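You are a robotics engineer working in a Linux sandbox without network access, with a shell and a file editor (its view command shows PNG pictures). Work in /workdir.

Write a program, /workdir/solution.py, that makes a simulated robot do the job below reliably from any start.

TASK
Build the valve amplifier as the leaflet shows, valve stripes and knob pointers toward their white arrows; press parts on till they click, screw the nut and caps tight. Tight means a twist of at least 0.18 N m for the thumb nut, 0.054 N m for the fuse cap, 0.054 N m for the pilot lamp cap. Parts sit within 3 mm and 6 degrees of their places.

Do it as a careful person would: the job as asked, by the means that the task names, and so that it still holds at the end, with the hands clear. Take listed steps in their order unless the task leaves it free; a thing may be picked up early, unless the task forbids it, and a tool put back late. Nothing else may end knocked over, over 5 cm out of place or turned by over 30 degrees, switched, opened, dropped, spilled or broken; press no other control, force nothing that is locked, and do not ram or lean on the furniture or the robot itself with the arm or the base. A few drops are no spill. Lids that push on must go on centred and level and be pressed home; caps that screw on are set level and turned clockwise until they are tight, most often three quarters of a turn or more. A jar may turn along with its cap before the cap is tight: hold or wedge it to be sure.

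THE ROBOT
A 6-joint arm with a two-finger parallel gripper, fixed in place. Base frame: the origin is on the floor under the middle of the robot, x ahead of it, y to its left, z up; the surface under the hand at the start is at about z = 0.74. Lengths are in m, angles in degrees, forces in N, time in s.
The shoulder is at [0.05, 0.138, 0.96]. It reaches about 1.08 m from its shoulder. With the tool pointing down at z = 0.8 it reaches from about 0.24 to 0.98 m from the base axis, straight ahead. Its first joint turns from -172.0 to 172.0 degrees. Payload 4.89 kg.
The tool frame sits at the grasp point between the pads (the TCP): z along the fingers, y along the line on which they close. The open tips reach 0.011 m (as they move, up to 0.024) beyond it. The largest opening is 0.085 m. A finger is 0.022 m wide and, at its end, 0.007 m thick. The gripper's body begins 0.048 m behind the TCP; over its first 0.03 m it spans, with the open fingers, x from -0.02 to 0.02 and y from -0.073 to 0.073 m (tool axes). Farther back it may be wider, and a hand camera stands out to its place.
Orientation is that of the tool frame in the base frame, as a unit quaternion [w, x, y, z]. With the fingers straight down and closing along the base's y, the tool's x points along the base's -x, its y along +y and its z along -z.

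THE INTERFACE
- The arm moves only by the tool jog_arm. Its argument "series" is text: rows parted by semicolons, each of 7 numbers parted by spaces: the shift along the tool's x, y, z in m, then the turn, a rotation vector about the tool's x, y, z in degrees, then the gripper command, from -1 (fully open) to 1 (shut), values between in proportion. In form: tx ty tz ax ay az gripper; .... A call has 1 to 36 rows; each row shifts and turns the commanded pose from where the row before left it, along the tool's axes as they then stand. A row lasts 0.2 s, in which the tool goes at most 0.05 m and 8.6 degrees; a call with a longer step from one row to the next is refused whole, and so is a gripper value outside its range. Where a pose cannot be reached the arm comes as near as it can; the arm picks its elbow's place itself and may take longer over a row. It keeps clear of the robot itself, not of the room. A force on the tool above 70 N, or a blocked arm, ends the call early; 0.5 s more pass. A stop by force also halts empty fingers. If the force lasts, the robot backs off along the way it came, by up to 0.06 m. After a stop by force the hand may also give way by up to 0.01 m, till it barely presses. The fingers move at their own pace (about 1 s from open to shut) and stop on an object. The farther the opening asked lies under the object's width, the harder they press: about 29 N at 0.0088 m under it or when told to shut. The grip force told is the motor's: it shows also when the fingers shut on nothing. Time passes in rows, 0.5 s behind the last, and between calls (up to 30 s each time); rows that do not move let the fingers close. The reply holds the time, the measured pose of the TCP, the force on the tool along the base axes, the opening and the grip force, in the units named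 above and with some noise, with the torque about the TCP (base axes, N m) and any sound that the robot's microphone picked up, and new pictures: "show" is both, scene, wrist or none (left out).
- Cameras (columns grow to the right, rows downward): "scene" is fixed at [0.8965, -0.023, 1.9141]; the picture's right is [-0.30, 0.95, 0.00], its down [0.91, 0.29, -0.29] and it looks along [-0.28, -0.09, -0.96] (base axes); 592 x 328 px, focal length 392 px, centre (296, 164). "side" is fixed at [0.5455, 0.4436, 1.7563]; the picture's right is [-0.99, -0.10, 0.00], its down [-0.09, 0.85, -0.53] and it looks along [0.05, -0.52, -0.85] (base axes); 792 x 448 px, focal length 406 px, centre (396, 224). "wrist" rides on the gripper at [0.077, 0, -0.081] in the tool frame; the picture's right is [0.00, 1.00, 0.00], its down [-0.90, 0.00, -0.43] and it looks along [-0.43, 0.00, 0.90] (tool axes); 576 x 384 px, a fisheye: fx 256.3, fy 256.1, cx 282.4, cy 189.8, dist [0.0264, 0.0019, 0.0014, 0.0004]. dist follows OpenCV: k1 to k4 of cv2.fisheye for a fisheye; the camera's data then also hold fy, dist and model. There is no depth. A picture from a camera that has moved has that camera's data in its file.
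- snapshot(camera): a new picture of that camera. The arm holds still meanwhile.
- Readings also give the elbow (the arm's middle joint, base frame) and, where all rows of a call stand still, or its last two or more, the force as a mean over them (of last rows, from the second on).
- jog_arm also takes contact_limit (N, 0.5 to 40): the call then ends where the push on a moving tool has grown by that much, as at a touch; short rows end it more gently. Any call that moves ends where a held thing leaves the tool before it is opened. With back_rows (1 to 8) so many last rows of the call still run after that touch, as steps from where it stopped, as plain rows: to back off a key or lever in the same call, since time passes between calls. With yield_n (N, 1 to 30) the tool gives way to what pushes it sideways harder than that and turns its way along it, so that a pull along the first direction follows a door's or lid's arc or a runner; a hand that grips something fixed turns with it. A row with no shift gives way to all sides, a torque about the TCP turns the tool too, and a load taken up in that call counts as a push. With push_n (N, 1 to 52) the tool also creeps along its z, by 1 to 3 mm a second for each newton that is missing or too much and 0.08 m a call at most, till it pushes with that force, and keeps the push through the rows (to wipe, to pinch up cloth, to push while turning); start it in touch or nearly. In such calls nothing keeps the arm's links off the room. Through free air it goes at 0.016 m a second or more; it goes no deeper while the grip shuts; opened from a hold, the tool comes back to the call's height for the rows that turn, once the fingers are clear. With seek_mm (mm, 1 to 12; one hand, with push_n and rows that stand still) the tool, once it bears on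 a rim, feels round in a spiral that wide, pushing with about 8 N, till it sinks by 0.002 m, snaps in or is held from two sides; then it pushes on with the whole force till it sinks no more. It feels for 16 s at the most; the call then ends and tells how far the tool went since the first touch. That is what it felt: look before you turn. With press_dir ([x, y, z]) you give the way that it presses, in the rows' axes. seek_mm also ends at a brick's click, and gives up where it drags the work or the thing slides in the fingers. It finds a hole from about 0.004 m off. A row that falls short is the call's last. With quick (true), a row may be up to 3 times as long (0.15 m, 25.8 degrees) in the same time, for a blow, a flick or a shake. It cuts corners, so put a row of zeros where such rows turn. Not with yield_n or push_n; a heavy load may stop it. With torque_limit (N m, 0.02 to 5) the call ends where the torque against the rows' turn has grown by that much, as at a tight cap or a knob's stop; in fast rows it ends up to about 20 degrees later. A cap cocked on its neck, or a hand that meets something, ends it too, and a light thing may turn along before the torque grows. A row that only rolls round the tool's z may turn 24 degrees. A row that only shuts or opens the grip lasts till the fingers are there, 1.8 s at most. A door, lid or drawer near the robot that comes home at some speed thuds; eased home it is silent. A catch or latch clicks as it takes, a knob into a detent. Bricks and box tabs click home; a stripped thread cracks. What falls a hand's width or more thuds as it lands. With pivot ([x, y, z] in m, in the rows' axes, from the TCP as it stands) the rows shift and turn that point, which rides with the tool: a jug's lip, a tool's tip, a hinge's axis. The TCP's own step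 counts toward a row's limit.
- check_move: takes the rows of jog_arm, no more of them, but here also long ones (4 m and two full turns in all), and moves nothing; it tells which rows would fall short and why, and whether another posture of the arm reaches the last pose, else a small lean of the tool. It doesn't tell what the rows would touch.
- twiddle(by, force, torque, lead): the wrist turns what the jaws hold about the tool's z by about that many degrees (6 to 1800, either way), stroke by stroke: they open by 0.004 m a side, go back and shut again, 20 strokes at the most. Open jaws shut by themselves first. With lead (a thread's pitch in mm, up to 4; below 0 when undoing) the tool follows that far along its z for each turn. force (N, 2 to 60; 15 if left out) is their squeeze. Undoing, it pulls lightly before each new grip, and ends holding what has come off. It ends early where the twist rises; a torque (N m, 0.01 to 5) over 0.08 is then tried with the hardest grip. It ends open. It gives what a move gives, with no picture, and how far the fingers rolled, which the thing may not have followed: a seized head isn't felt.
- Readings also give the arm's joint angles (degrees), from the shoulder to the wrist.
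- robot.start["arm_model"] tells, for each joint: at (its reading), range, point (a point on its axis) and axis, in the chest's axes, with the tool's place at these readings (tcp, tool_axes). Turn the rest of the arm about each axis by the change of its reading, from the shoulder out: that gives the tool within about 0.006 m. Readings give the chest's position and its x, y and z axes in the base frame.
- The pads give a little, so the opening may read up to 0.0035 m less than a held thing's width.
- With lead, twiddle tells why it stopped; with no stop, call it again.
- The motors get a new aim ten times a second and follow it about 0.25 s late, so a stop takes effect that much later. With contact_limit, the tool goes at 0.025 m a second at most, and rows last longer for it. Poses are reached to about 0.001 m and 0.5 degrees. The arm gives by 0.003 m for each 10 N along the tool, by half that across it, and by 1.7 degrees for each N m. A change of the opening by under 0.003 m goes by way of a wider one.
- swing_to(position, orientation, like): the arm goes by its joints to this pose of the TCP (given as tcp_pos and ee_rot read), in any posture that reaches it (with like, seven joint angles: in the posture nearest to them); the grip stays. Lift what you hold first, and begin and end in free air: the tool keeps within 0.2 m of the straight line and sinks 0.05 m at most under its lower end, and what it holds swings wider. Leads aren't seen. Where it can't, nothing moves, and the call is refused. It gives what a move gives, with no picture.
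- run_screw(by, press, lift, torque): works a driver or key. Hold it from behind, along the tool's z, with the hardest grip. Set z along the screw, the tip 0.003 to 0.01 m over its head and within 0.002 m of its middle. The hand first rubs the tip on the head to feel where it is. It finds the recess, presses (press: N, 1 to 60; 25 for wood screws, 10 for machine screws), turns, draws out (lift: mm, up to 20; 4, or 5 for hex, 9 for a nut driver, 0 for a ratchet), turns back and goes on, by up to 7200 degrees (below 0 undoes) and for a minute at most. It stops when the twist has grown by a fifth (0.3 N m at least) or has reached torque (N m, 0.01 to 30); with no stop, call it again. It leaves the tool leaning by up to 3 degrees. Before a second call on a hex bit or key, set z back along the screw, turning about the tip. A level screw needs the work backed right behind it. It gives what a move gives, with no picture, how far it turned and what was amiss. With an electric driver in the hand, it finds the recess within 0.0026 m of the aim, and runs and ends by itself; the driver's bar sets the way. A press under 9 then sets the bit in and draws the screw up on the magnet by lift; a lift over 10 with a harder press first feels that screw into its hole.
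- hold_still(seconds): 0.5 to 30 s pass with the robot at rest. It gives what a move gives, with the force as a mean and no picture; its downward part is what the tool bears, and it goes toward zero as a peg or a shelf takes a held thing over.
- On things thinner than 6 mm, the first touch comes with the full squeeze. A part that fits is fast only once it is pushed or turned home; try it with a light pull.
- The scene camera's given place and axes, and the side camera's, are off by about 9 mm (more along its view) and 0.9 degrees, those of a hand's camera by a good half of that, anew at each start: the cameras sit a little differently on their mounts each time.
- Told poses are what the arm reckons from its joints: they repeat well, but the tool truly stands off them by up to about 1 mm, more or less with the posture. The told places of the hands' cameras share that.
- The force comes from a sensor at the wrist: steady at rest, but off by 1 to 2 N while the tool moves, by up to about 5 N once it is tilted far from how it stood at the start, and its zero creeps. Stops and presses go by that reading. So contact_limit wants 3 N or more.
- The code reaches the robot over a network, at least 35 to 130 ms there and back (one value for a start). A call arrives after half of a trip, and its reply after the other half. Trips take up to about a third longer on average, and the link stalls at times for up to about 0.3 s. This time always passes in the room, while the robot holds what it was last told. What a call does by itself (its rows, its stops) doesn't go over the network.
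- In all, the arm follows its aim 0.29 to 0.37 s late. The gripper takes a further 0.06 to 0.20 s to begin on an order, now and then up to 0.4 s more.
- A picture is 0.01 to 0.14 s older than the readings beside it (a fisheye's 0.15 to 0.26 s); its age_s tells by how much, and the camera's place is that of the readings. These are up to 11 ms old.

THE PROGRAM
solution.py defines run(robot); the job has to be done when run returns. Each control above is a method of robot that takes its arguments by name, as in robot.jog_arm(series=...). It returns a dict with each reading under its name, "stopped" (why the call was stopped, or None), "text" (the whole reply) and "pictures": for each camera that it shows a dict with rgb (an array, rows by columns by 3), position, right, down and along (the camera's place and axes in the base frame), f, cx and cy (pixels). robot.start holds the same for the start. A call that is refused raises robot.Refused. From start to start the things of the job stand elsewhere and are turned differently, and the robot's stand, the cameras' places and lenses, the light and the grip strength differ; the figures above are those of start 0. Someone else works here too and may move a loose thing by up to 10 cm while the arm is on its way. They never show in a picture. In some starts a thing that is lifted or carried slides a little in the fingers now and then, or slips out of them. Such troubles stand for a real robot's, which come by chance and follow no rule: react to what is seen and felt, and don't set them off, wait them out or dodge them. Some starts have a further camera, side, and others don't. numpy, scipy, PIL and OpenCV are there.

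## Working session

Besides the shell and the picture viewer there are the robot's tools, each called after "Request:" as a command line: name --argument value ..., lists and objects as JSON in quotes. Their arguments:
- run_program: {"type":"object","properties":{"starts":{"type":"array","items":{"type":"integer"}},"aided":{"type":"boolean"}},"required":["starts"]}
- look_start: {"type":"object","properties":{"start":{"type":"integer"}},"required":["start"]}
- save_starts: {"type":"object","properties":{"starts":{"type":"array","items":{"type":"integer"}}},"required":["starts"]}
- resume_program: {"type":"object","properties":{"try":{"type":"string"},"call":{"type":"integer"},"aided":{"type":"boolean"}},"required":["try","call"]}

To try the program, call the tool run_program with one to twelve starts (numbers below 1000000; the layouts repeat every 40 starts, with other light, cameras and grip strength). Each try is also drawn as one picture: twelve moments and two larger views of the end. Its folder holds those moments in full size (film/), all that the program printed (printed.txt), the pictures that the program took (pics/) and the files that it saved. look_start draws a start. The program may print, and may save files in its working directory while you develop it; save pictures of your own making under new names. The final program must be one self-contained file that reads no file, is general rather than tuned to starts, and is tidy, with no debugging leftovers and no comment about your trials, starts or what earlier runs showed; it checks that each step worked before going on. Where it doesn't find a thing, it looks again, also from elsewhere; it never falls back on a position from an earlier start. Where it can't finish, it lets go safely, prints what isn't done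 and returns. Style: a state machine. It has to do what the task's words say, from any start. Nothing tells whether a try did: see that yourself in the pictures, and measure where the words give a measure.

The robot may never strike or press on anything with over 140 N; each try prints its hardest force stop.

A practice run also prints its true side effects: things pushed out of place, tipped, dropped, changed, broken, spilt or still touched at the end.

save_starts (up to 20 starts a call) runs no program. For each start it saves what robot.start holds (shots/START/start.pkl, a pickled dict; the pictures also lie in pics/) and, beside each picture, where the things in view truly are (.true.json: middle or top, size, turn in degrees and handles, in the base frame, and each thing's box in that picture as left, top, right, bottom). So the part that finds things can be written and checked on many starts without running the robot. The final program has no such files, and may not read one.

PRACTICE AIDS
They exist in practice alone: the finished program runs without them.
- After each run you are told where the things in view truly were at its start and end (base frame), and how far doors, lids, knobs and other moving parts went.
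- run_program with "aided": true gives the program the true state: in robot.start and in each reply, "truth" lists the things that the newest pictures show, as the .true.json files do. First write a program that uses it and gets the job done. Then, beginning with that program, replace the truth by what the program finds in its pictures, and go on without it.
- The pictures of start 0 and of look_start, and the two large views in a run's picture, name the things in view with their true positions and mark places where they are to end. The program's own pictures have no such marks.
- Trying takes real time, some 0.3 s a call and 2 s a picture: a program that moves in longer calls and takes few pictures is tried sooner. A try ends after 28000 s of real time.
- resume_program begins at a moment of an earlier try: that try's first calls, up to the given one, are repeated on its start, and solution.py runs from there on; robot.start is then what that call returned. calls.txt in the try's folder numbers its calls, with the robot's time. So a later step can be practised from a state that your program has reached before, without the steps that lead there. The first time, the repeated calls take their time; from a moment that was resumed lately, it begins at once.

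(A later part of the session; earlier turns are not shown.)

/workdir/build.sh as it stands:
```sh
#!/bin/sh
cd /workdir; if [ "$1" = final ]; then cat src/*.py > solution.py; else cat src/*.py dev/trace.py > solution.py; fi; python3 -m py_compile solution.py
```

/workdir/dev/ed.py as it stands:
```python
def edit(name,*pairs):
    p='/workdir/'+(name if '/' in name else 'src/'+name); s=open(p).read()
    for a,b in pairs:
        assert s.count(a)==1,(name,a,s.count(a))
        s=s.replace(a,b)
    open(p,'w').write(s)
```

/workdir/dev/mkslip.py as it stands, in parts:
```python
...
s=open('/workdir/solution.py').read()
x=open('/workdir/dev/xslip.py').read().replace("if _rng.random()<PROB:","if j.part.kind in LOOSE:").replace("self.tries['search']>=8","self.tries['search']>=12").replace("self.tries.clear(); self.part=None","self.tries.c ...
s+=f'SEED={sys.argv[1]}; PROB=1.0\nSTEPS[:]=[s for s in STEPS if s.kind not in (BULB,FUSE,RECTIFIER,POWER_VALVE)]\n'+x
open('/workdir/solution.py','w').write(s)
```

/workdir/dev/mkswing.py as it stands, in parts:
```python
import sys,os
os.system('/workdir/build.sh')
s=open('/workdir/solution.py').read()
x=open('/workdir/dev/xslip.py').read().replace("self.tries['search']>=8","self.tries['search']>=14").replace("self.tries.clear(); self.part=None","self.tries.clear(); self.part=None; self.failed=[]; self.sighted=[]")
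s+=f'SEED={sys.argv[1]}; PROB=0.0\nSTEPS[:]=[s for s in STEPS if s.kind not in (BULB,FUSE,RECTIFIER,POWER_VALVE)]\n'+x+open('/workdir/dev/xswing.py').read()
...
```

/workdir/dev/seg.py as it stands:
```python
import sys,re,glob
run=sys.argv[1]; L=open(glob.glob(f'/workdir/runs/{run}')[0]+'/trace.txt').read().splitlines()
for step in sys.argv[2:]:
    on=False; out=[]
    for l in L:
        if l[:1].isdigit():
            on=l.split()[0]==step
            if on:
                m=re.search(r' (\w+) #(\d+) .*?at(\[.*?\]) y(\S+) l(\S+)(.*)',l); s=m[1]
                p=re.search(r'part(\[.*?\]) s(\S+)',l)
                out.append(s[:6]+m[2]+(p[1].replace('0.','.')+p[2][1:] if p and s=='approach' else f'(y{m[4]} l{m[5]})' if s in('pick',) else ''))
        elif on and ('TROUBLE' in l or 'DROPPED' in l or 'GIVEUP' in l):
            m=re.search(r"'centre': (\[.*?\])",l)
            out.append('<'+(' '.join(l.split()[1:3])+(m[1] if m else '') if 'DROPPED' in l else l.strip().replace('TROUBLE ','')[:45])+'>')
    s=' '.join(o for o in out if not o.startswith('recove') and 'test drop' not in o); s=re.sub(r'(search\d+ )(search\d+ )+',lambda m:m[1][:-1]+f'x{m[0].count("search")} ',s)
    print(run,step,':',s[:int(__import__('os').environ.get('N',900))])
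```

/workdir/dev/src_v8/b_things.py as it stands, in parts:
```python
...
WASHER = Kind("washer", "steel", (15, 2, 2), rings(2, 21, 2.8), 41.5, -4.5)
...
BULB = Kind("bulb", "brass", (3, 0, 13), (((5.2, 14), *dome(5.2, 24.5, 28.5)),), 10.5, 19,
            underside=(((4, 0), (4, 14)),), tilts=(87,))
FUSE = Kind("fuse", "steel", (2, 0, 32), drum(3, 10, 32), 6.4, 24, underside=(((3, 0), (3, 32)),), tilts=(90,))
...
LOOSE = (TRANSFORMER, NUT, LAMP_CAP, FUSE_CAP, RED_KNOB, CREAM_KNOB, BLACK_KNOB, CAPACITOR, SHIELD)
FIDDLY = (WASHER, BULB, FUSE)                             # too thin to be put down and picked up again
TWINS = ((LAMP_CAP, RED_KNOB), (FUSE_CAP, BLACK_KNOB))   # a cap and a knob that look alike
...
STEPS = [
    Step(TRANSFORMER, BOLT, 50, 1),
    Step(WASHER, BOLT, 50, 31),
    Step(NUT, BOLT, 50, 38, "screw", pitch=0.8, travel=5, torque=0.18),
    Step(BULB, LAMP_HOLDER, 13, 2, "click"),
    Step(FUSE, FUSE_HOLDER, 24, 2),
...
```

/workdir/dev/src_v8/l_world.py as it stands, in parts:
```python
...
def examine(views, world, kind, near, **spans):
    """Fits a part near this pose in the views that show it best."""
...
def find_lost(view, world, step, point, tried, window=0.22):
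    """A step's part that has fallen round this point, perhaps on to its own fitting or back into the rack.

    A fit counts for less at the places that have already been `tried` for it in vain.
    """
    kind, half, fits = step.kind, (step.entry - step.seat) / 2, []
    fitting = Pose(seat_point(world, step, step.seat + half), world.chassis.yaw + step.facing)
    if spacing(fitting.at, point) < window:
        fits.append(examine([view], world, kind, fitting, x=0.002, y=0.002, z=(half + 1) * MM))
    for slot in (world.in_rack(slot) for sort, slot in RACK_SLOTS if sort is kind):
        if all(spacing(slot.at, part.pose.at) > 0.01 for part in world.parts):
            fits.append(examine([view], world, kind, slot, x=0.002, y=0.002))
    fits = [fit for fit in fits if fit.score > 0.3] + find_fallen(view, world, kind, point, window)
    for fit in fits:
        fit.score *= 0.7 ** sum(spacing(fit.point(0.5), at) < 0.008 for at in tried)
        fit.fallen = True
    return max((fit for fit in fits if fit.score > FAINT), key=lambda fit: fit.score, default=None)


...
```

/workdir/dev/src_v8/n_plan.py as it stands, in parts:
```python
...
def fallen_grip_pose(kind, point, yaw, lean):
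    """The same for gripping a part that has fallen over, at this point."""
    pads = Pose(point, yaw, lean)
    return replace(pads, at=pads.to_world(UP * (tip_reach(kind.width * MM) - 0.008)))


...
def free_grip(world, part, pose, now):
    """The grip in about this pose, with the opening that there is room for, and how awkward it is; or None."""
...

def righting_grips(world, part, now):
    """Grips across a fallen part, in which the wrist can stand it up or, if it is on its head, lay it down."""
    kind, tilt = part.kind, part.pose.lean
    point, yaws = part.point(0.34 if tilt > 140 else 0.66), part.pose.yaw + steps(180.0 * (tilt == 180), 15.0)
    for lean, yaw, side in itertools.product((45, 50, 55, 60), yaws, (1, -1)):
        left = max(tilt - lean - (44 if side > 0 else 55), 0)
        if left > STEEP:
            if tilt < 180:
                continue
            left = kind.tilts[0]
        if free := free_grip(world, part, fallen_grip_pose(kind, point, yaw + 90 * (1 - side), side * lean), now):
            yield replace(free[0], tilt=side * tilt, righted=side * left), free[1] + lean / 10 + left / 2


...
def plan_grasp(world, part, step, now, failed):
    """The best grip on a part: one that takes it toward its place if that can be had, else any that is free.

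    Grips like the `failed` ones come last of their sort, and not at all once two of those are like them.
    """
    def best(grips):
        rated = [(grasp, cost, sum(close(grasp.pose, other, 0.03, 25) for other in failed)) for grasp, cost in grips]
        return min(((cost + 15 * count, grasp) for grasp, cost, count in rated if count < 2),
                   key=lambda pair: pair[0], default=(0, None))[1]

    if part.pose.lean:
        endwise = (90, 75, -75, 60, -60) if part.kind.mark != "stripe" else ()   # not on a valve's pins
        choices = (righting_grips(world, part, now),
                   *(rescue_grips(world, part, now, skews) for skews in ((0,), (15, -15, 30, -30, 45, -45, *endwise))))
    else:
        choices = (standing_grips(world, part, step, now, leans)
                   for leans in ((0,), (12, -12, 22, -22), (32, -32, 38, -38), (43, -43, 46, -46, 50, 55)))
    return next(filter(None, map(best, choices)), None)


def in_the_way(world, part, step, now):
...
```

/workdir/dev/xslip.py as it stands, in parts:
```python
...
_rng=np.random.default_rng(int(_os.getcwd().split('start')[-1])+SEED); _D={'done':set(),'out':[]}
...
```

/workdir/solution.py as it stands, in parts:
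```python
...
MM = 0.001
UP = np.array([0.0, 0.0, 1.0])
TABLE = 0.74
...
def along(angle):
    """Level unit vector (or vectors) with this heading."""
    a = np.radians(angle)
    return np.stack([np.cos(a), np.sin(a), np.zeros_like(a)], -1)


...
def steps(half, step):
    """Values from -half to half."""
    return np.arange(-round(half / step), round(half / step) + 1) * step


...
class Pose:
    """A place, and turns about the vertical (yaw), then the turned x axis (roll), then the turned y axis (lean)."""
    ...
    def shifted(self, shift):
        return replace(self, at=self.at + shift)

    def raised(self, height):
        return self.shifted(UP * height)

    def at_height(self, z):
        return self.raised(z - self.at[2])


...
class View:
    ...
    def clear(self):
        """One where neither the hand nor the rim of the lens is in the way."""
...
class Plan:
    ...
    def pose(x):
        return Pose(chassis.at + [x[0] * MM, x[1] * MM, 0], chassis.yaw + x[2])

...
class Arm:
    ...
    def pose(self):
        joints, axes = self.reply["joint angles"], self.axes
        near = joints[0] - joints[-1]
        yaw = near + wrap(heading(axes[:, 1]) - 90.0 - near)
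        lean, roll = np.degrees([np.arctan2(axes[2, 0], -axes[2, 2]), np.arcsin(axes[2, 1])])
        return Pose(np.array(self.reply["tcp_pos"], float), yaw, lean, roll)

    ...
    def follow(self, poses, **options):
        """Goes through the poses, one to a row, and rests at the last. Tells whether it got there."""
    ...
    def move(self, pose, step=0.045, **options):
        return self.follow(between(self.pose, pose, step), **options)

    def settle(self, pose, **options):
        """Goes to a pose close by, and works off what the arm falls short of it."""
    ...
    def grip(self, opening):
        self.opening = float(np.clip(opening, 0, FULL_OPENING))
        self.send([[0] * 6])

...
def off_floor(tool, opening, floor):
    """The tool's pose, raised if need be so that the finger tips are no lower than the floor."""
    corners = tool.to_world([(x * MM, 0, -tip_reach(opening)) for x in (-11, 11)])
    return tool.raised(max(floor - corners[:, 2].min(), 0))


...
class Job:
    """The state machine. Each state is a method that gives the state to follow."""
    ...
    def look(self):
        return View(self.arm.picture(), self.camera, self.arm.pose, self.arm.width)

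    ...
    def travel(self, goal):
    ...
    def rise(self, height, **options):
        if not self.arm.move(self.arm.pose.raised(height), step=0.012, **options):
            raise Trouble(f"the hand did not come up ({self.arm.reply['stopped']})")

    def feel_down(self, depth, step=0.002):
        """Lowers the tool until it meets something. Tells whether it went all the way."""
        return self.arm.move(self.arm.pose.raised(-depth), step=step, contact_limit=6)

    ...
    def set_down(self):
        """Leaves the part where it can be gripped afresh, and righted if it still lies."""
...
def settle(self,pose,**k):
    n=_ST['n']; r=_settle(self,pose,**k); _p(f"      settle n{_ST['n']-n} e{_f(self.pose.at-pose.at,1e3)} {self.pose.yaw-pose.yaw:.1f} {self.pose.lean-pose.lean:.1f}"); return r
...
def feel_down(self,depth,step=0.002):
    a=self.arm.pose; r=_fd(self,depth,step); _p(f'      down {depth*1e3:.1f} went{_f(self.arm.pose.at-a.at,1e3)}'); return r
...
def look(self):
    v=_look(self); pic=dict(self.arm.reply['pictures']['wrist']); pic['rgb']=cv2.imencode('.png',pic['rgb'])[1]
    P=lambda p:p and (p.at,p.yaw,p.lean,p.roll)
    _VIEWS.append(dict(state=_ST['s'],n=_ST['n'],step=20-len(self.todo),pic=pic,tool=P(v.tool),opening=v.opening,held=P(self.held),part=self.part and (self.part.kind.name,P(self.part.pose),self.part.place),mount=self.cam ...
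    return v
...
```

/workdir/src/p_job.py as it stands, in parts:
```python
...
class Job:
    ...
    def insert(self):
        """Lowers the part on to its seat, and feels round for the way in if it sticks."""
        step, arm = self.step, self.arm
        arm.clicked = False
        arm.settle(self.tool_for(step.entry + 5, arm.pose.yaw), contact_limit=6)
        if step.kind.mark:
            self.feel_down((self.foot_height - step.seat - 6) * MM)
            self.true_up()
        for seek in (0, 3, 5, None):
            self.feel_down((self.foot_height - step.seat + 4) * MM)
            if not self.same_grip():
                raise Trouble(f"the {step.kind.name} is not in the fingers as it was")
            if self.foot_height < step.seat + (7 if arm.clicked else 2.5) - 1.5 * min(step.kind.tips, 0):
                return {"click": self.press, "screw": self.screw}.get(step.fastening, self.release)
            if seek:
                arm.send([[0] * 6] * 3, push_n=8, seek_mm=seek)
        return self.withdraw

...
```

```bash
cd /workdir && cat dev/xslip.py; grep -c "seek" runs/04[067]_start*/trace.txt | tr '\n' ' '; grep -h "seek" runs/04[0167]_start*/trace.txt | cut -c1-220 | head
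```

```text
import os as _os
_rng=np.random.default_rng(int(_os.getcwd().split('start')[-1])+SEED); _D={'done':set(),'out':[]}
_follow=Arm.follow
def follow(self,poses,**k):
    j=_ST['job']; key=len(j.todo)
    if j.held and _ST['s']=='aim' and key not in _D['done'] and _sys._getframe(1).f_code.co_name=='travel':
        _D['done'].add(key)
        if _rng.random()<PROB:
            cut=int(min(len(poses),_rng.integers(1,len(poses)+3))); keep=self.opening
            _follow(self,poses[:cut]); self.opening=j.width+0.008
            rest=(poses[cut:]+[poses[-1]]*4)[:4]; _follow(self,[self.pose]+rest); self.opening=keep; self.send([[0]*6]*4,show='wrist')
            kname=j.part.kind.name.split()[-1]
            tr=[t for t in self.reply.get('truth',[]) if kname in t['name'].split()[-1] and not any(p is not j.part and spacing(p.point(.5),t['centre'])<0.012 for p in j.world.parts)]
            tr=min(tr,key=lambda t:spacing(t['centre'],self.pose.at)) if tr else None
            _D['cur']=f"{20-key}{j.part.kind.name[:4]}:"+(f"{tr['tilt']}z{(tr['centre'][2]-TABLE)*1e3:.0f}" if tr else '?'); _p('   DROPPED',_D['cur'],tr)
            raise Trouble('test drop')
    return _follow(self,poses,**k)
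Arm.follow=follow
def screw(self): return self.release
Job.screw=screw
def check(self):
    if self.step.fastening=='screw': self.tries['regrip']=9
    n=len(self.todo); s=_check(self)
    if len(self.todo)<n and _D.get('cur'): _D['out'].append(_D.pop('cur')+' ok')
    return s
_check=Job.check; Job.check=check
def search(self):
    if self.tries['search']>=8: return self.finish
    return _search(self)
_search=Job.search; Job.search=search
def finish(self):
    if self.todo:
        _D['out'].append(_D.pop('cur',f'{20-len(self.todo)}nodrop')+' FAIL'); _p('   GIVEUP')
        if self.held:
            try: self.set_down()
            except Trouble: self.let_go()
        self.arm.move(lifted(self.arm.pose,1.0),step=0.02)
        k=self.todo.pop(0).kind; self.tries.clear(); self.part=None
        if k is TRANSFORMER: del self.todo[:2]
        if k is WASHER: del self.todo[:1]
        return self.choose
    _print(', '.join(_D['out'])); return _finish(self)
_finish=Job.finish; Job.finish=finish
runs/040_start40/trace.txt:1 runs/040_start77/trace.txt:0 runs/040_start78/trace.txt:0 runs/040_start79/trace.txt:0 runs/040_start80/trace.txt:0 runs/040_start81/trace.txt:1 runs/040_start83/trace.txt:1 runs/040_start84/trace.txt:2 runs/046_start100/trace.txt:1 runs/046_start93/trace.txt:1 runs/046_start94/trace.txt:0 runs/046_start95/trace.txt:0 runs/046_start96/trace.txt:1 runs/046_start97/trace.txt:1 runs/046_start98/trace.txt:2 runs/046_start99/trace.txt:1 runs/047_start101/trace.txt:1 runs/047_start102/trace.txt:0 runs/047_start103/trace.txt:0 runs/047_start104/trace.txt:0 runs/047_start105/trace.txt:0 runs/047_start106/trace.txt:0 runs/047_start107/trace.txt:1 runs/047_start108/trace.txt:0       #420 jog seek F[-0.5 -0.5 1.6] w39.5 h0.1 row 3: it sank and bears again, or is held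 from two sides touch=[0.0013, -0.0004, -0.0039] heard=snap
      #43 jog seek F[-0.5 1.2 -1.5] w56.8 h2.1 row 3: it sank and bears again, or is held from two sides touch=[0.0007, 0.0009, -0.0008]
      #122 jog seek F[1.3 -0.6 0.1] w25.8 h9.5 row 3: it sank and bears again, or is held from two sides touch=[0.0011, 0.002, -0.0029]
      #57 jog seek F[0.5 0.2 0.7] w40.8 h38.0 row 3: it sank and bears again, or is held from two sides touch=[-0.0012, 0.0019, -0.0135]
      #257 jog seek F[-0.7 -0.5 1.3] w29.5 h1.7 row 3: it sank and bears again, or is held from two sides touch=[-0.0002, 0.0006, -0.0007] heard=snap
      #55 jog seek F[0.3 0.7 -0.3] w41.1 h37.1 row 3: it sank and bears again, or is held from two sides touch=[-0.0023, 0.0009, -0.0145]
      #437 jog seek F[0.0 0.4 2.0] w39.9 h0.0 row 3: it sank and bears again, or is held from two sides touch=[0.001, 0.0004, -0.0041] heard=snap
      #386 jog seek F[0.5 0.0 1.8] w39.9 h0.2 row 3: it sank and bears again, or is held from two sides touch=[0.0012, 0.0011, -0.0037] heard=snap
      #58 jog seek F[0.1 -0.4 0.2] w40.7 h35.4 row 3: it sank and bears again, or is held from two sides touch=[-0.002, 0.0011, -0.0141]
      #127 jog seek F[-1.5 0.0 0.7] w25.6 h9.9 row 3: it sank and bears again, or is held from two sides touch=[0.0015, 0.0016, -0.0029]
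```

```bash
cd /workdir && python3 - <<'E'
exec(open('/workdir/dev/ed.py').read())
edit('b_things.py',
('''FIDDLY = (WASHER, BULB, FUSE)                             # too thin to be put down and picked up again''',
 '''FIDDLY = (BULB, FUSE)                                     # too thin to be put down and picked up again'''))
edit('n_plan.py',
('''def righting_grips(world, part, now):''','''def corner_grips(world, part, now):
    """Grips on a washer that lies flat. The finger tips would ride over it, so the corners of the pads take it."""
    for lean, yaw in itertools.product((55, 45, 38, -45, -38), now.yaw + steps(177.5, 5.0)):
        if free := free_grip(world, part, fallen_grip_pose(part.kind, part.pose.at, yaw, lean), now):
            yield replace(free[0], direct=True), free[1] + (55 - lean) / 10


def righting_grips(world, part, now):'''),
('''                   for leans in ((0,), (12, -12, 22, -22), (32, -32, 38, -38), (43, -43, 46, -46, 50, 55)))
''','''                   for leans in ((0,), (12, -12, 22, -22), (32, -32, 38, -38), (43, -43, 46, -46, 50, 55)))
    if part.kind is WASHER and part.place != "rack":
        choices = (corner_grips(world, part, now), *choices)
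'''))
edit('l_world.py',
('''            fits.append(examine([view], world, kind, slot, x=0.002, y=0.002))
''','''            fits.append(replace(examine([view], world, kind, slot, x=0.002, y=0.002), place="rack"))
'''))
edit('p_job.py',
('''push_n=8, seek_mm=seek)''','''push_n=8, seek_mm=seek, press_dir=(-UP @ arm.axes).tolist())'''))
E
cat > dev/mkwasher.py <<'E'
import sys,os
os.system('/workdir/build.sh')
s=open('/workdir/solution.py').read()
x=open('/workdir/dev/xslip.py').read().replace("if _rng.random()<PROB:","if j.part.kind is WASHER:").replace("self.tries['search']>=8","self.tries['search']>=12").replace("self.tries.clear(); self.part=None","self.tries.clear(); self.part=None; self.failed=[]; self.sighted=[]")
s+=f'SEED={sys.argv[1]}; PROB=1.0\nSTEPS[:]=STEPS[:2]\n'+x
open('/workdir/solution.py','w').write(s)
E
python3 dev/mkwasher.py 1
```

```text
(no output)
```

Request:
run_program --starts '[41,43,46,49,52,55,58,63]' --aided true

```text
start 41: the program ran to its end; ended at 414 s after 155 calls; force stops 0; side effects: none; picture: runs/051_start41/film.png
truly, at the start (base frame, m): amplifier chassis middle [0.721, 0.012, 0.793], turned 170.0 degrees; ring transformer middle [0.787, -0.233, 0.755], turned -99.0 degrees; clamping washer middle [0.665, 0.357, 0.773], turned -108.0 degrees; rectifier valve middle [0.685, 0.418, 0.802], turned -88.0 degrees; power valve middle [0.73, 0.336, 0.794], turned -123.0 degrees; power valve middle [0.749, 0.397, 0.794], turned -78.0 degrees; small valve middle [0.69, 0.215, 0.783], turned -133.0 degrees; small valve middle [0.625, 0.235, 0.783], turned -98.0 degrees; valve shield middle [0.956, -0.534, 0.772], turned -173.0 degrees; valve shield middle [0.66, -0.36, 0.772], turned 108.0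 degrees; can capacitor middle [0.704, -0.451, 0.765], turned 61.0 degrees; can capacitor middle [0.757, -0.533, 0.765], turned 45.0 degrees; red knob middle [0.635, -0.205, 0.75], turned 62.0 degrees; cream knob middle [0.886, -0.177, 0.75], turned 104.0 degrees; cream knob middle [0.803, -0.33, 0.75], turned -19.0 degrees; black knob middle [0.709, -0.221, 0.75], turned -28.0 degrees
truly, at the end (base frame, m): amplifier chassis middle [0.721, 0.012, 0.793], turned 170.0 degrees; ring transformer middle [0.824, -0.065, 0.812], turned -174.0 degrees; clamping washer middle [0.654, 0.175, 0.741], turned 165.0 degrees; rectifier valve middle [0.685, 0.418, 0.802], turned -88.0 degrees; power valve middle [0.73, 0.336, 0.794], turned -123.0 degrees; power valve middle [0.749, 0.397, 0.794], turned -78.0 degrees; small valve middle [0.69, 0.215, 0.783], turned -133.0 degrees; small valve middle [0.625, 0.235, 0.783], turned -98.0 degrees; valve shield middle [0.956, -0.534, 0.772], turned -173.0 degrees; valve shield middle [0.66, -0.36, 0.772], turned 108.0 degrees; can capacitor middle [0.704, -0.451, 0.765], turned 61.0 degrees; can capacitor middle [0.757, -0.533, 0.765], turned 45.0 degrees; red knob middle [0.635, -0.205, 0.75], turned 62.0 degrees; cream knob middle [0.886, -0.177, 0.75], turned 104.0 degrees; cream knob middle [0.803, -0.33, 0.75], turned -19.0 degrees; black knob middle [0.709, -0.221, 0.75], turned -28.0 degrees
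19wash:33z12 FAIL
left 0 []

start 43: the program ran to its end; ended at 195 s after 79 calls; force stops 0; side effects: none; picture: runs/051_start43/film.png
truly, at the start (base frame, m): amplifier chassis middle [0.665, -0.164, 0.793], turned -91.0 degrees; ring transformer middle [0.768, -0.476, 0.755], turned 86.0 degrees; clamping washer middle [0.55, 0.175, 0.773], turned -72.0 degrees; fuse middle [0.571, 0.114, 0.768], turned -72.0 degrees; rectifier valve middle [0.53, 0.235, 0.802], turned -52.0 degrees; power valve middle [0.615, 0.196, 0.794], turned -87.0 degrees; power valve middle [0.595, 0.257, 0.794], turned -42.0 degrees; small valve middle [0.655, 0.075, 0.783], turned -97.0 degrees; small valve middle [0.591, 0.053, 0.783], turned -62.0 degrees; valve shield middle [0.485, -0.456, 0.772], turned 33.0 degrees; valve shield middle [0.718, -0.576, 0.772], turned 92.0 degrees; can capacitor middle [0.718, -0.394, 0.765], turned -173.0 degrees; can capacitor middle [0.604, -0.412, 0.765], turned 90.0 degrees; red knob middle [0.583, -0.595, 0.75], turned -28.0 degrees; cream knob middle [0.465, -0.676, 0.75], turned -7.0 degrees; cream knob middle [0.493, -0.369, 0.75], turned -83.0 degrees
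truly, at the end (base frame, m): amplifier chassis middle [0.665, -0.164, 0.793], turned -91.0 degrees; ring transformer middle [0.726, -0.05, 0.812], turned -22.0 degrees; clamping washer middle [0.725, -0.05, 0.828], turned -84.0 degrees; fuse middle [0.571, 0.114, 0.768], turned -72.0 degrees; rectifier valve middle [0.53, 0.235, 0.802], turned -52.0 degrees; power valve middle [0.615, 0.196, 0.794], turned -87.0 degrees; power valve middle [0.595, 0.257, 0.794], turned -42.0 degrees; small valve middle [0.655, 0.075, 0.783], turned -97.0 degrees; small valve middle [0.591, 0.053, 0.783], turned -62.0 degrees; valve shield middle [0.485, -0.456, 0.772], turned 33.0 degrees; valve shield middle [0.718, -0.576, 0.772], turned 92.0 degrees; can capacitor middle [0.718, -0.394, 0.765], turned -173.0 degrees; can capacitor middle [0.604, -0.412, 0.765], turned 90.0 degrees; red knob middle [0.583, -0.595, 0.75], turned -28.0 degrees; cream knob middle [0.465, -0.676, 0.75], turned -7.0 degrees; cream knob middle [0.493, -0.369, 0.75], turned -83.0 degrees
19wash:0z57 ok
left 0 []

start 46: the program ran to its end; ended at 218 s after 88 calls; force stops 0; side effects: none; picture: runs/051_start46/film.png
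truly, at the start (base frame, m): amplifier chassis middle [0.569, -0.153, 0.793], turned 15.0 degrees; ring transformer middle [0.894, -0.498, 0.755], turned -15.0 degrees; clamping washer middle [0.49, 0.17, 0.773], turned -68.0 degrees; fuse middle [0.514, 0.111, 0.768], turned -68.0 degrees; rectifier valve middle [0.466, 0.229, 0.802], turned -48.0 degrees; power valve middle [0.553, 0.195, 0.794], turned -83.0 degrees; power valve middle [0.529, 0.255, 0.794], turned -38.0 degrees; small valve middle [0.601, 0.076, 0.783], turned -93.0 degrees; small valve middle [0.537, 0.051, 0.783], turned -58.0 degrees; valve shield middle [0.685, -0.535, 0.772], turned -2.0 degrees; valve shield middle [0.729, -0.365, 0.772], turned -148.0 degrees; can capacitor middle [0.453, -0.547, 0.765], turned -167.0 degrees; can capacitor middle [0.648, -0.451, 0.765], turned 69.0 degrees; red knob middle [0.793, -0.516, 0.75], turned 78.0 degrees; cream knob middle [0.652, -0.637, 0.75], turned -8.0 degrees; cream knob middle [0.429, -0.382, 0.75], turned 86.0 degrees
truly, at the end (base frame, m): amplifier chassis middle [0.569, -0.153, 0.793], turned 15.0 degrees; ring transformer middle [0.443, -0.128, 0.812], turned -135.0 degrees; clamping washer middle [0.442, -0.127, 0.828], turned -43.0 degrees; fuse middle [0.514, 0.111, 0.768], turned -68.0 degrees; rectifier valve middle [0.466, 0.229, 0.802], turned -48.0 degrees; power valve middle [0.553, 0.195, 0.794], turned -83.0 degrees; power valve middle [0.529, 0.255, 0.794], turned -38.0 degrees; small valve middle [0.601, 0.076, 0.783], turned -93.0 degrees; small valve middle [0.537, 0.051, 0.783], turned -58.0 degrees; valve shield middle [0.685, -0.535, 0.772], turned -2.0 degrees; valve shield middle [0.729, -0.365, 0.772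], turned -148.0 degrees; can capacitor middle [0.453, -0.547, 0.765], turned -167.0 degrees; can capacitor middle [0.648, -0.451, 0.765], turned 69.0 degrees; red knob middle [0.793, -0.516, 0.75], turned 78.0 degrees; cream knob middle [0.652, -0.637, 0.75], turned -8.0 degrees; cream knob middle [0.429, -0.382, 0.75], turned 86.0 degrees
19wash:0z33 ok
left 0 []

start 49: the program ran to its end; ended at 232 s after 87 calls; force stops 0; side effects: none; picture: runs/051_start49/film.png
truly, at the start (base frame, m): amplifier chassis middle [0.534, -0.23, 0.793], turned -167.0 degrees; ring transformer middle [0.339, -0.479, 0.755], turned -97.0 degrees; clamping washer middle [0.554, 0.083, 0.773], turned -83.0 degrees; fuse middle [0.562, 0.019, 0.768], turned -83.0 degrees; rectifier valve middle [0.547, 0.146, 0.802], turned -63.0 degrees; power valve middle [0.622, 0.091, 0.794], turned -98.0 degrees; power valve middle [0.614, 0.154, 0.794], turned -53.0 degrees; small valve middle [0.637, -0.037, 0.783], turned -108.0 degrees; small valve middle [0.569, -0.045, 0.783], turned -73.0 degrees; valve shield middle [0.721, -0.477, 0.772], turned 79.0 degrees; valve shield middle [0.408, -0.65, 0.772], turned 20.0 degrees; can capacitor middle [0.644, -0.402, 0.765], turned 75.0 degrees; can capacitor middle [0.517, -0.441, 0.765], turned -43.0 degrees; red knob middle [0.428, -0.512, 0.75], turned 156.0 degrees; cream knob middle [0.534, -0.549, 0.75], turned -167.0 degrees; cream knob middle [0.56, -0.617, 0.75], turned -149.0 degrees
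truly, at the end (base frame, m): amplifier chassis middle [0.534, -0.23, 0.793], turned -167.0 degrees; ring transformer middle [0.659, -0.262, 0.812], turned -98.0 degrees; clamping washer middle [0.646, -0.23, 0.816], turned -94.0 degrees; fuse middle [0.562, 0.019, 0.768], turned -83.0 degrees; rectifier valve middle [0.547, 0.146, 0.802], turned -63.0 degrees; power valve middle [0.622, 0.091, 0.794], turned -98.0 degrees; power valve middle [0.614, 0.154, 0.794], turned -53.0 degrees; small valve middle [0.637, -0.037, 0.783], turned -108.0 degrees; small valve middle [0.569, -0.045, 0.783], turned -73.0 degrees; valve shield middle [0.721, -0.477, 0.772], turned 79.0 degrees; valve shield middle [0.408, -0.65, 0.772], turned 20.0 degrees; can capacitor middle [0.644, -0.402, 0.765], turned 75.0 degrees; can capacitor middle [0.517, -0.441, 0.765], turned -43.0 degrees; red knob middle [0.428, -0.512, 0.75], turned 156.0 degrees; cream knob middle [0.534, -0.549, 0.75], turned -167.0 degrees; cream knob middle [0.56, -0.617, 0.75], turned -149.0 degrees
19wash:68z76 FAIL
left 0 []

start 52: the program ran to its end; ended at 321 s after 116 calls; force stops 0; side effects: none; picture: runs/051_start52/film.png
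truly, at the start (base frame, m): amplifier chassis middle [0.568, -0.181, 0.793], turned 158.0 degrees; ring transformer middle [0.916, -0.452, 0.755], turned 151.0 degrees; clamping washer middle [0.673, 0.185, 0.773], turned -118.0 degrees; rectifier valve middle [0.703, 0.242, 0.802], turned -98.0 degrees; power valve middle [0.733, 0.153, 0.794], turned -133.0 degrees; power valve middle [0.763, 0.21, 0.794], turned -88.0 degrees; small valve middle [0.673, 0.04, 0.783], turned -143.0 degrees; small valve middle [0.613, 0.072, 0.783], turned -108.0 degrees; valve shield middle [0.766, -0.525, 0.772], turned -46.0 degrees; valve shield middle [0.704, -0.436, 0.772], turned 93.0 degrees; can capacitor middle [0.553, -0.576, 0.765], turned -156.0 degrees; can capacitor middle [0.588, -0.385, 0.765], turned -50.0 degrees; red knob middle [0.621, -0.623, 0.75], turned 3.0 degrees; cream knob middle [0.629, -0.518, 0.75], turned -110.0 degrees; cream knob middle [0.536, -0.655, 0.75], turned 123.0 degrees; black knob middle [0.649, -0.421, 0.75], turned 139.0 degrees
truly, at the end (base frame, m): amplifier chassis middle [0.568, -0.181, 0.793], turned 158.0 degrees; ring transformer middle [0.654, -0.278, 0.812], turned 92.0 degrees; clamping washer middle [0.653, -0.278, 0.828], turned 115.0 degrees; fuse middle [0.643, 0.129, 0.768], turned -118.0 degrees; rectifier valve middle [0.703, 0.242, 0.802], turned -98.0 degrees; power valve middle [0.733, 0.153, 0.794], turned -133.0 degrees; power valve middle [0.763, 0.21, 0.794], turned -88.0 degrees; small valve middle [0.673, 0.04, 0.783], turned -143.0 degrees; small valve middle [0.613, 0.072, 0.783], turned -108.0 degrees; valve shield middle [0.766, -0.525, 0.772], turned -46.0 degrees; valve shield middle [0.704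, -0.436, 0.772], turned 93.0 degrees; can capacitor middle [0.553, -0.576, 0.765], turned -156.0 degrees; can capacitor middle [0.588, -0.385, 0.765], turned -50.0 degrees; red knob middle [0.621, -0.623, 0.75], turned 3.0 degrees; cream knob middle [0.629, -0.518, 0.75], turned -110.0 degrees; cream knob middle [0.536, -0.655, 0.75], turned 123.0 degrees

left 0 []

start 55: the program ran to its end; ended at 253 s after 98 calls; force stops 0; side effects: none; picture: runs/051_start55/film.png
truly, at the start (base frame, m): amplifier chassis middle [0.626, -0.154, 0.793], turned 10.0 degrees; ring transformer middle [0.768, -0.38, 0.755], turned -35.0 degrees; clamping washer middle [0.6, 0.167, 0.773], turned -58.0 degrees; rectifier valve middle [0.567, 0.221, 0.802], turned -38.0 degrees; power valve middle [0.658, 0.202, 0.794], turned -73.0 degrees; power valve middle [0.624, 0.257, 0.794], turned -28.0 degrees; small valve middle [0.726, 0.094, 0.783], turned -83.0 degrees; small valve middle [0.668, 0.058, 0.783], turned -48.0 degrees; valve shield middle [0.783, -0.53, 0.772], turned 86.0 degrees; valve shield middle [0.636, -0.631, 0.772], turned -95.0 degrees; can capacitor middle [0.626, -0.475, 0.765], turned 33.0 degrees; can capacitor middle [0.446, -0.386, 0.765], turned -105.0 degrees; red knob middle [0.609, -0.389, 0.75], turned -104.0 degrees; cream knob middle [0.684, -0.46, 0.75], turned -73.0 degrees; cream knob middle [0.452, -0.458, 0.75], turned 83.0 degrees; black knob middle [0.702, -0.653, 0.75], turned 39.0 degrees
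truly, at the end (base frame, m): amplifier chassis middle [0.626, -0.154, 0.793], turned 10.0 degrees; ring transformer middle [0.502, -0.117, 0.812], turned -51.0 degrees; clamping washer middle [0.524, -0.106, 0.828], turned -45.0 degrees; fuse middle [0.634, 0.112, 0.768], turned -58.0 degrees; rectifier valve middle [0.567, 0.221, 0.802], turned -38.0 degrees; power valve middle [0.658, 0.202, 0.794], turned -73.0 degrees; power valve middle [0.624, 0.257, 0.794], turned -28.0 degrees; small valve middle [0.726, 0.094, 0.783], turned -83.0 degrees; small valve middle [0.668, 0.058, 0.783], turned -48.0 degrees; valve shield middle [0.783, -0.53, 0.772], turned 86.0 degrees; valve shield middle [0.636, -0.631, 0.772], turned -95.0 degrees; can capacitor middle [0.626, -0.475, 0.765], turned 33.0 degrees; can capacitor middle [0.446, -0.386, 0.765], turned -105.0 degrees; red knob middle [0.609, -0.389, 0.75], turned -104.0 degrees; cream knob middle [0.684, -0.46, 0.75], turned -73.0 degrees; cream knob middle [0.452, -0.458, 0.75], turned 83.0 degrees
19wash:0z1 FAIL
left 0 []

start 58: the program ran to its end; ended at 246 s after 97 calls; force stops 0; side effects: none; picture: runs/051_start58/film.png
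truly, at the start (base frame, m): amplifier chassis middle [0.557, -0.128, 0.793], turned 164.0 degrees; ring transformer middle [0.869, -0.465, 0.755], turned 43.0 degrees; clamping washer middle [0.684, 0.206, 0.773], turned -90.0 degrees; fuse middle [0.684, 0.142, 0.768], turned -90.0 degrees; rectifier valve middle [0.684, 0.27, 0.802], turned -70.0 degrees; power valve middle [0.752, 0.206, 0.794], turned -105.0 degrees; power valve middle [0.752, 0.27, 0.794], turned -60.0 degrees; small valve middle [0.752, 0.078, 0.783], turned -115.0 degrees; small valve middle [0.684, 0.078, 0.783], turned -80.0 degrees; valve shield middle [0.78, -0.545, 0.772], turned -14.0 degrees; valve shield middle [0.564, -0.458, 0.772], turned -178.0 degrees; can capacitor middle [0.52, -0.545, 0.765], turned 144.0 degrees; can capacitor middle [0.726, -0.474, 0.765], turned 130.0 degrees; red knob middle [0.634, -0.302, 0.75], turned 118.0 degrees; cream knob middle [0.653, -0.417, 0.75], turned -81.0 degrees; cream knob middle [0.78, -0.249, 0.75], turned -104.0 degrees
truly, at the end (base frame, m): amplifier chassis middle [0.557, -0.128, 0.793], turned 164.0 degrees; ring transformer middle [0.653, -0.216, 0.812], turned -17.0 degrees; clamping washer middle [0.653, -0.182, 0.815], turned -125.0 degrees; fuse middle [0.684, 0.142, 0.768], turned -90.0 degrees; rectifier valve middle [0.684, 0.27, 0.802], turned -70.0 degrees; power valve middle [0.752, 0.206, 0.794], turned -105.0 degrees; power valve middle [0.752, 0.27, 0.794], turned -60.0 degrees; small valve middle [0.752, 0.078, 0.783], turned -115.0 degrees; small valve middle [0.684, 0.078, 0.783], turned -80.0 degrees; valve shield middle [0.78, -0.545, 0.772], turned -14.0 degrees; valve shield middle [0.564, -0.458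, 0.772], turned -178.0 degrees; can capacitor middle [0.52, -0.545, 0.765], turned 144.0 degrees; can capacitor middle [0.726, -0.474, 0.765], turned 130.0 degrees; red knob middle [0.634, -0.302, 0.75], turned 118.0 degrees; cream knob middle [0.653, -0.417, 0.75], turned -81.0 degrees; cream knob middle [0.78, -0.249, 0.75], turned -104.0 degrees
19wash:68z75 FAIL
left 0 []

start 63: the program ran to its end; ended at 236 s after 100 calls; force stops 0; side effects: none; picture: runs/051_start63/film.png
truly, at the start (base frame, m): amplifier chassis middle [0.641, -0.068, 0.793], turned 4.0 degrees; ring transformer middle [0.465, -0.361, 0.755], turned 128.0 degrees; clamping washer middle [0.507, 0.277, 0.773], turned -98.0 degrees; rectifier valve middle [0.516, 0.34, 0.802], turned -78.0 degrees; power valve middle [0.574, 0.267, 0.794], turned -113.0 degrees; power valve middle [0.583, 0.331, 0.794], turned -68.0 degrees; small valve middle [0.557, 0.14, 0.783], turned -123.0 degrees; small valve middle [0.489, 0.15, 0.783], turned -88.0 degrees; valve shield middle [0.724, -0.39, 0.772], turned 99.0 degrees; valve shield middle [0.895, -0.518, 0.772], turned 14.0 degrees; can capacitor middle [0.5, -0.521, 0.765], turned -18.0 degrees; can capacitor middle [0.576, -0.484, 0.765], turned 109.0 degrees; red knob middle [0.639, -0.286, 0.75], turned -74.0 degrees; cream knob middle [0.649, -0.414, 0.75], turned 59.0 degrees; cream knob middle [0.852, -0.344, 0.75], turned 6.0 degrees; black knob middle [0.438, -0.531, 0.75], turned 90.0 degrees
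truly, at the end (base frame, m): amplifier chassis middle [0.641, -0.068, 0.793], turned 4.0 degrees; ring transformer middle [0.523, -0.017, 0.812], turned 131.0 degrees; clamping washer middle [0.522, -0.018, 0.829], turned 123.0 degrees; fuse middle [0.498, 0.213, 0.768], turned -98.0 degrees; rectifier valve middle [0.516, 0.34, 0.802], turned -78.0 degrees; power valve middle [0.574, 0.267, 0.794], turned -113.0 degrees; power valve middle [0.583, 0.331, 0.794], turned -68.0 degrees; small valve middle [0.557, 0.14, 0.783], turned -123.0 degrees; small valve middle [0.489, 0.15, 0.783], turned -88.0 degrees; valve shield middle [0.724, -0.39, 0.772], turned 99.0 degrees; valve shield middle [0.895, -0.518, 0.772], turned 14.0 degrees; can capacitor middle [0.5, -0.521, 0.765], turned -18.0 degrees; can capacitor middle [0.576, -0.484, 0.765], turned 109.0 degrees; red knob middle [0.639, -0.286, 0.75], turned -74.0 degrees; cream knob middle [0.649, -0.414, 0.75], turned 59.0 degrees; cream knob middle [0.852, -0.344, 0.75], turned 6.0 degrees
19wash:180z1 ok
left 0 []
```

```bash
cd /workdir && for k in 41 52; do N=1500 python3 dev/seg.py 051_start$k 19; done; for k in 55 63 43; do echo == $k; awk '/DROPPED/{p=1} p' runs/051_start$k/trace.txt | grep -v "search #\|settle" | cut -c1-210 | head -48; done
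```

```text
051_start41 19 : approa43[.664 .357 .772].00 pick45(y30 l-0) aim51 <19wash:33z12 {'name':[0.623, 0.369, 0.752]> search56 approa58[.625 .371 .740].67 pick60(y163 l55) aim66 <there is no free way> set_do66 approa71[.555 .385 .740].54 pick73(y163 l55) aim79 <the part has slipped out of the fingers> search81 approa83[.644 .175 .740].65 pick85(y69 l-0) <the fingers did not close on the washer> approa90[.645 .176 .740].94 pick92(y70 l-0) <the fingers did not close on the washer> search99 approa101[.649 .175 .740].67 pick103(y72 l0) <the fingers did not close on the washer> search110x2 approa114[.652 .174 .740].46 pick116(y72 l-0) <the fingers did not close on the washer> search121x3 approa127[.650 .175 .740].31 pick129(y74 l-0) <the fingers did not close on the washer> search134x2 approa138[.654 .174 .740].33 pick140(y-107 l-0) <the fingers did not close on the washer> search146x4 finish152 <GIVEUP>
051_start52 19 : approa61[.672 .185 .772].00 pick63(y21 l0) aim67 <the part has slipped out of the fingers> search69 approa71[.677 .189 .762].50 pick73(y-140 l45) <the fingers did not close on the washer> approa78[.671 .188 .762].40 search80 approa83[.643 .207 .740].23 pick85(y152 l50) set_do91 approa97[.575 .240 .740].50 pick99(y152 l55) aim105 insert107 releas111 check113
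== 55
   DROPPED 19wash:0z1 {'name': 'clamping washer', 'centre': [0.565, 0.064, 0.741], 'size': [0.042, 0.042, 0.002], 'yaw': -46.0, 'tilt': 0, 'foot_top_z': [0.74, 0.742]}
   TROUBLE test drop
19 washer recover #56 t141 r149 at[0.530 -0.040 0.879] y81 l-0 w27.7 h64.8 held[-0.1 0.0 -18.6]
19 washer approach #60 t148 r153 at[0.562 0.156 0.989] y16 l-0 w85.0 part[0.566 0.064 0.740] s0.96
19 washer pick #63 t161 r163 at[0.554 0.059 0.843] y-149 l55 w57.3 part[0.567 0.063 0.740] s0.94
      down 80.9 went[1.0 -0.3 -80.8]
19 washer aim #68 t173 r168 at[0.558 0.057 0.790] y-149 l55 w40.6 h-27.7 held[11.0 0.0 -22.5]
   TROUBLE the part has slipped out of the fingers
19 washer recover #68 t176 r170 at[0.497 -0.111 0.882] y-149 l55 w27.3 h63.7 held[11.0 0.0 -22.5]
19 washer finish #95 t251 r213 at[0.877 0.285 0.991] y-60 l-12 w85.0
   GIVEUP
20  finish #96 t252 r213 at[0.877 0.285 1.000] y-60 l-12 w85.0
20  report #97 t253 r214 at[0.877 0.285 1.040] y-60 l-12 w85.0
== 63
   DROPPED 19wash:180z1 {'name': 'clamping washer', 'centre': [0.64, -0.193, 0.741], 'size': [0.042, 0.042, 0.002], 'yaw': 168.0, 'tilt': 180, 'foot_top_z': [0.74, 0.742]}
   TROUBLE test drop
19 washer recover #62 t157 r155 at[0.524 -0.017 0.879] y94 l-0 w27.5 h64.4 held[-0.4 0.0 -18.7]
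19 washer approach #68 t168 r162 at[0.508 -0.055 0.989] y68 l-0 w85.1 part[0.639 -0.192 0.740] s0.63
19 washer pick #70 t179 r172 at[0.641 -0.202 0.843] y-87 l45 w57.3 part[0.640 -0.193 0.740] s0.89
      down 79.7 went[0.0 -0.5 -79.5]
19 washer aim #76 t192 r178 at[0.640 -0.203 0.793] y-87 l45 w40.3 h-26.6 held[8.7 0.0 -24.4]
      measure_held d[-0.1 0.5 -0.0] yaw0.0 lean0.0,0.0 s0.87
      measure_held d[0.2 0.5 1.8] yaw0.0 lean0.0,0.0 s0.93
      measure_held d[0.2 -0.0 1.4] yaw0.0 lean1.5,0.0 s0.85
      relocate d[0.4 0.2 0.0] yaw0.01
19 washer insert #78 t198 r182 at[0.514 -0.024 0.883] y-147 l45 w40.3 h63.2 held[8.6 0.5 -24.4]
      #80 jog F[-3.0 0.1 0.7] w40.3 h31.8 row 16: touch 
      down 28.5 went[0.4 -0.2 -23.8]
19 washer release #80 t203 r186 at[0.514 -0.023 0.851] y-147 l45 w40.3 h31.8 held[8.6 0.5 -24.4]
19 washer check #82 t205 r187 at[0.514 -0.023 0.886] y-147 l45 w48.6
      relocate d[0.0 0.2 0.0] yaw0.02
      check d[0.0 0.0 3.1] yaw0.0 lean0.0,0.0 s0.90
19 washer regrip #83 t206 r188 at[0.514 -0.023 0.886] y-147 l45 w48.6
      down 16.1 went[0.0 0.2 -16.4]
19 washer withdraw #88 t214 r192 at[0.523 -0.017 0.850] y-147 l0 w40.3 h31.0 held[-0.3 0.0 -22.7]
19 washer aim #89 t218 r194 at[0.523 -0.017 0.876] y-147 l0 w40.3 h57.0 held[-0.3 0.0 -22.7]
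      measure_held d[-0.1 0.4 -0.0] yaw0.0 lean0.0,0.0 s0.57
      measure_held d[-1.8 0.6 2.5] yaw0.0 lean0.0,0.0 s0.71
      measure_held d[0.8 -0.0 -1.0] yaw0.0 lean-4.1,0.0 s0.66
      relocate d[-0.3 -0.6 0.0] yaw0.02
19 washer insert #91 t221 r198 at[0.523 -0.017 0.883] y-132 l0 w40.3 h66.6 held[-2.1 0.6 -20.2]
      #95 jog F[-1.4 -0.4 0.1] w40.3 h52.2 row 4: touch 
      down 27.8 went[-0.4 0.0 -2.6]
      #96 jog F[-0.3 -0.2 0.1] w40.3 h34.1 row 13: touch 
      down 25.2 went[1.3 0.3 -18.1]
19 washer release #96 t230 r205 at[0.522 -0.018 0.850] y-132 l-0 w40.3 h34.1 held[-2.1 0.6 -20.2]
19 washer check #98 t232 r206 at[0.521 -0.018 0.886] y-132 l-0 w49.6
      relocate d[-0.0 0.3 0.0] yaw0.05
      check d[0.0 0.0 1.6] yaw0.0 lean0.0,0.0 s0.81
20  finish #99 t233 r207 at[0.521 -0.018 0.886] y-132 l-0 w49.6
20  report #100 t236 r208 at[0.521 -0.018 1.050] y-132 l-0 w49.6
== 43
   DROPPED 19wash:0z57 {'name': 'clamping washer', 'centre': [0.69, -0.005, 0.797], 'size': [0.042, 0.042, 0.002], 'yaw': -68.0, 'tilt': 0, 'foot_top_z': [0.796, 0.798]}
   TROUBLE test drop
19 washer recover #55 t146 r147 at[0.725 -0.050 0.878] y-17 l0 w27.7 h64.2 held[-0.2 0.0 -18.2]
19 washer approach #61 t157 r154 at[0.709 -0.086 0.991] y66 l-0 w85.1 part[0.691 -0.005 0.796] s0.92
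19 washer pick #63 t165 r162 at[0.691 0.006 0.842] y86 l55 w57.1 part[0.690 -0.006 0.796] s0.89
      down 25.1 went[0.0 0.1 -25.2]
19 washer aim #69 t176 r167 at[0.690 0.006 0.847] y91 l55 w40.9 h28.5 held[11.3 0.0 -22.8]
      measure_held d[-0.4 -0.6 0.0] yaw0.0 lean0.0,0.0 s0.88
      measure_held d[-0.1 -0.6 1.4] yaw0.0 lean0.0,0.0 s0.93
      measure_held d[-0.5 -0.0 -0.4] yaw0.0 lean4.1,0.0 s0.77
      relocate d[-0.5 -0.8 0.0] yaw-0.00
19 washer insert #71 t180 r170 at[0.728 -0.038 0.882] y76 l55 w40.9 h63.7 held[11.0 -0.6 -23.1]
      #75 jog F[-0.4 0.0 -0.1] w40.9 h31.7 row 15: touch 
      down 28.6 went[0.4 0.3 -23.9]
19 washer release #75 t188 r175 at[0.728 -0.038 0.850] y76 l55 w40.9 h31.7 held[11.0 -0.6 -23.1]
19 washer check #77 t191 r176 at[0.727 -0.038 0.885] y76 l55 w49.5
      relocate d[0.3 -0.3 0.0] yaw-0.03
      check d[-0.0 0.2 1.4] yaw0.0 lean0.0,0.0 s0.86
20  finish #78 t192 r178 at[0.727 -0.038 0.885] y76 l55 w49.5
20  report #79 t195 r179 at[0.728 -0.038 1.050] y76 l55 w49.5
```

```bash
cd /workdir && cat > dev/xwasher.py <<'E'

def run(robot):
    j=Job(robot); _ST['job']=j; arm=j.arm
    j.todo=[STEPS[1]]
    s=j.survey
    while s!=j.aim: _ST['s']=s.__name__; s=s()
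    j.set_down(); part=j.part; out=[]
    def truth():
        return [np.array(t['centre']) for t in robot.snapshot(camera='wrist').get('truth',[]) if 'washer' in t['name']]
    for lean,z,to in TRIALS:
      try:
        g=min((g for g in corner_grips(j.world,part,arm.pose) if g[0].pose.lean==55),key=lambda g:g[1])[0].pose
        arm.opening=0.057; j.travel(g.at_height(0.84))
        part.pose=examine([j.look()],j.world,WASHER,Pose(part.pose.at),x=0.03,y=0.03).pose
        g=off_floor(fallen_grip_pose(WASHER,part.pose.at,g.yaw,lean),0.0415,TABLE+z*MM)
        arm.settle(g.raised(0.02)); j.feel_down(0.02,step=0.005)
        with suppress(Trouble): arm.grip(to*MM)
        w=arm.width; gf=arm.reply['grasp_force']; f1=arm.reply['force'][2]; n=0
        try:
            j.rise(0.015); p=arm.pose
            for n in range(1,5):
                arm.follow([p.shifted(along(p.yaw)*-0.03),p.shifted(along(p.yaw)*-0.06),p.shifted(along(p.yaw)*-0.03),p,p.shifted(along(p.yaw+90)*0.02),p,p,p])
                t=truth()
                if not t or t[0][2]<0.746: break
            else: n=5
        except Trouble: pass
        out.append(f'l{lean}z{z}to{to}:F{f1:.0f}g{gf:.0f}w{w*1e3:.1f} n{n}')
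        if n==5:
            with suppress(Trouble): arm.move(g.raised(0.002),step=0.003,contact_limit=5)
        with suppress(Trouble): arm.grip(0.05)
        with suppress(Trouble): arm.move(arm.pose.raised(0.05))
      except (Trouble,ValueError) as e: out.append('T')
    _print(' | '.join(out))
TRIALS=[(l,z,to) for l in (55,60) for z in (-1,-2.5) for to in (38.5,36,27.5)]
E
./build.sh; cat dev/xwasher.py >> solution.py
```

```text
(no output)
```

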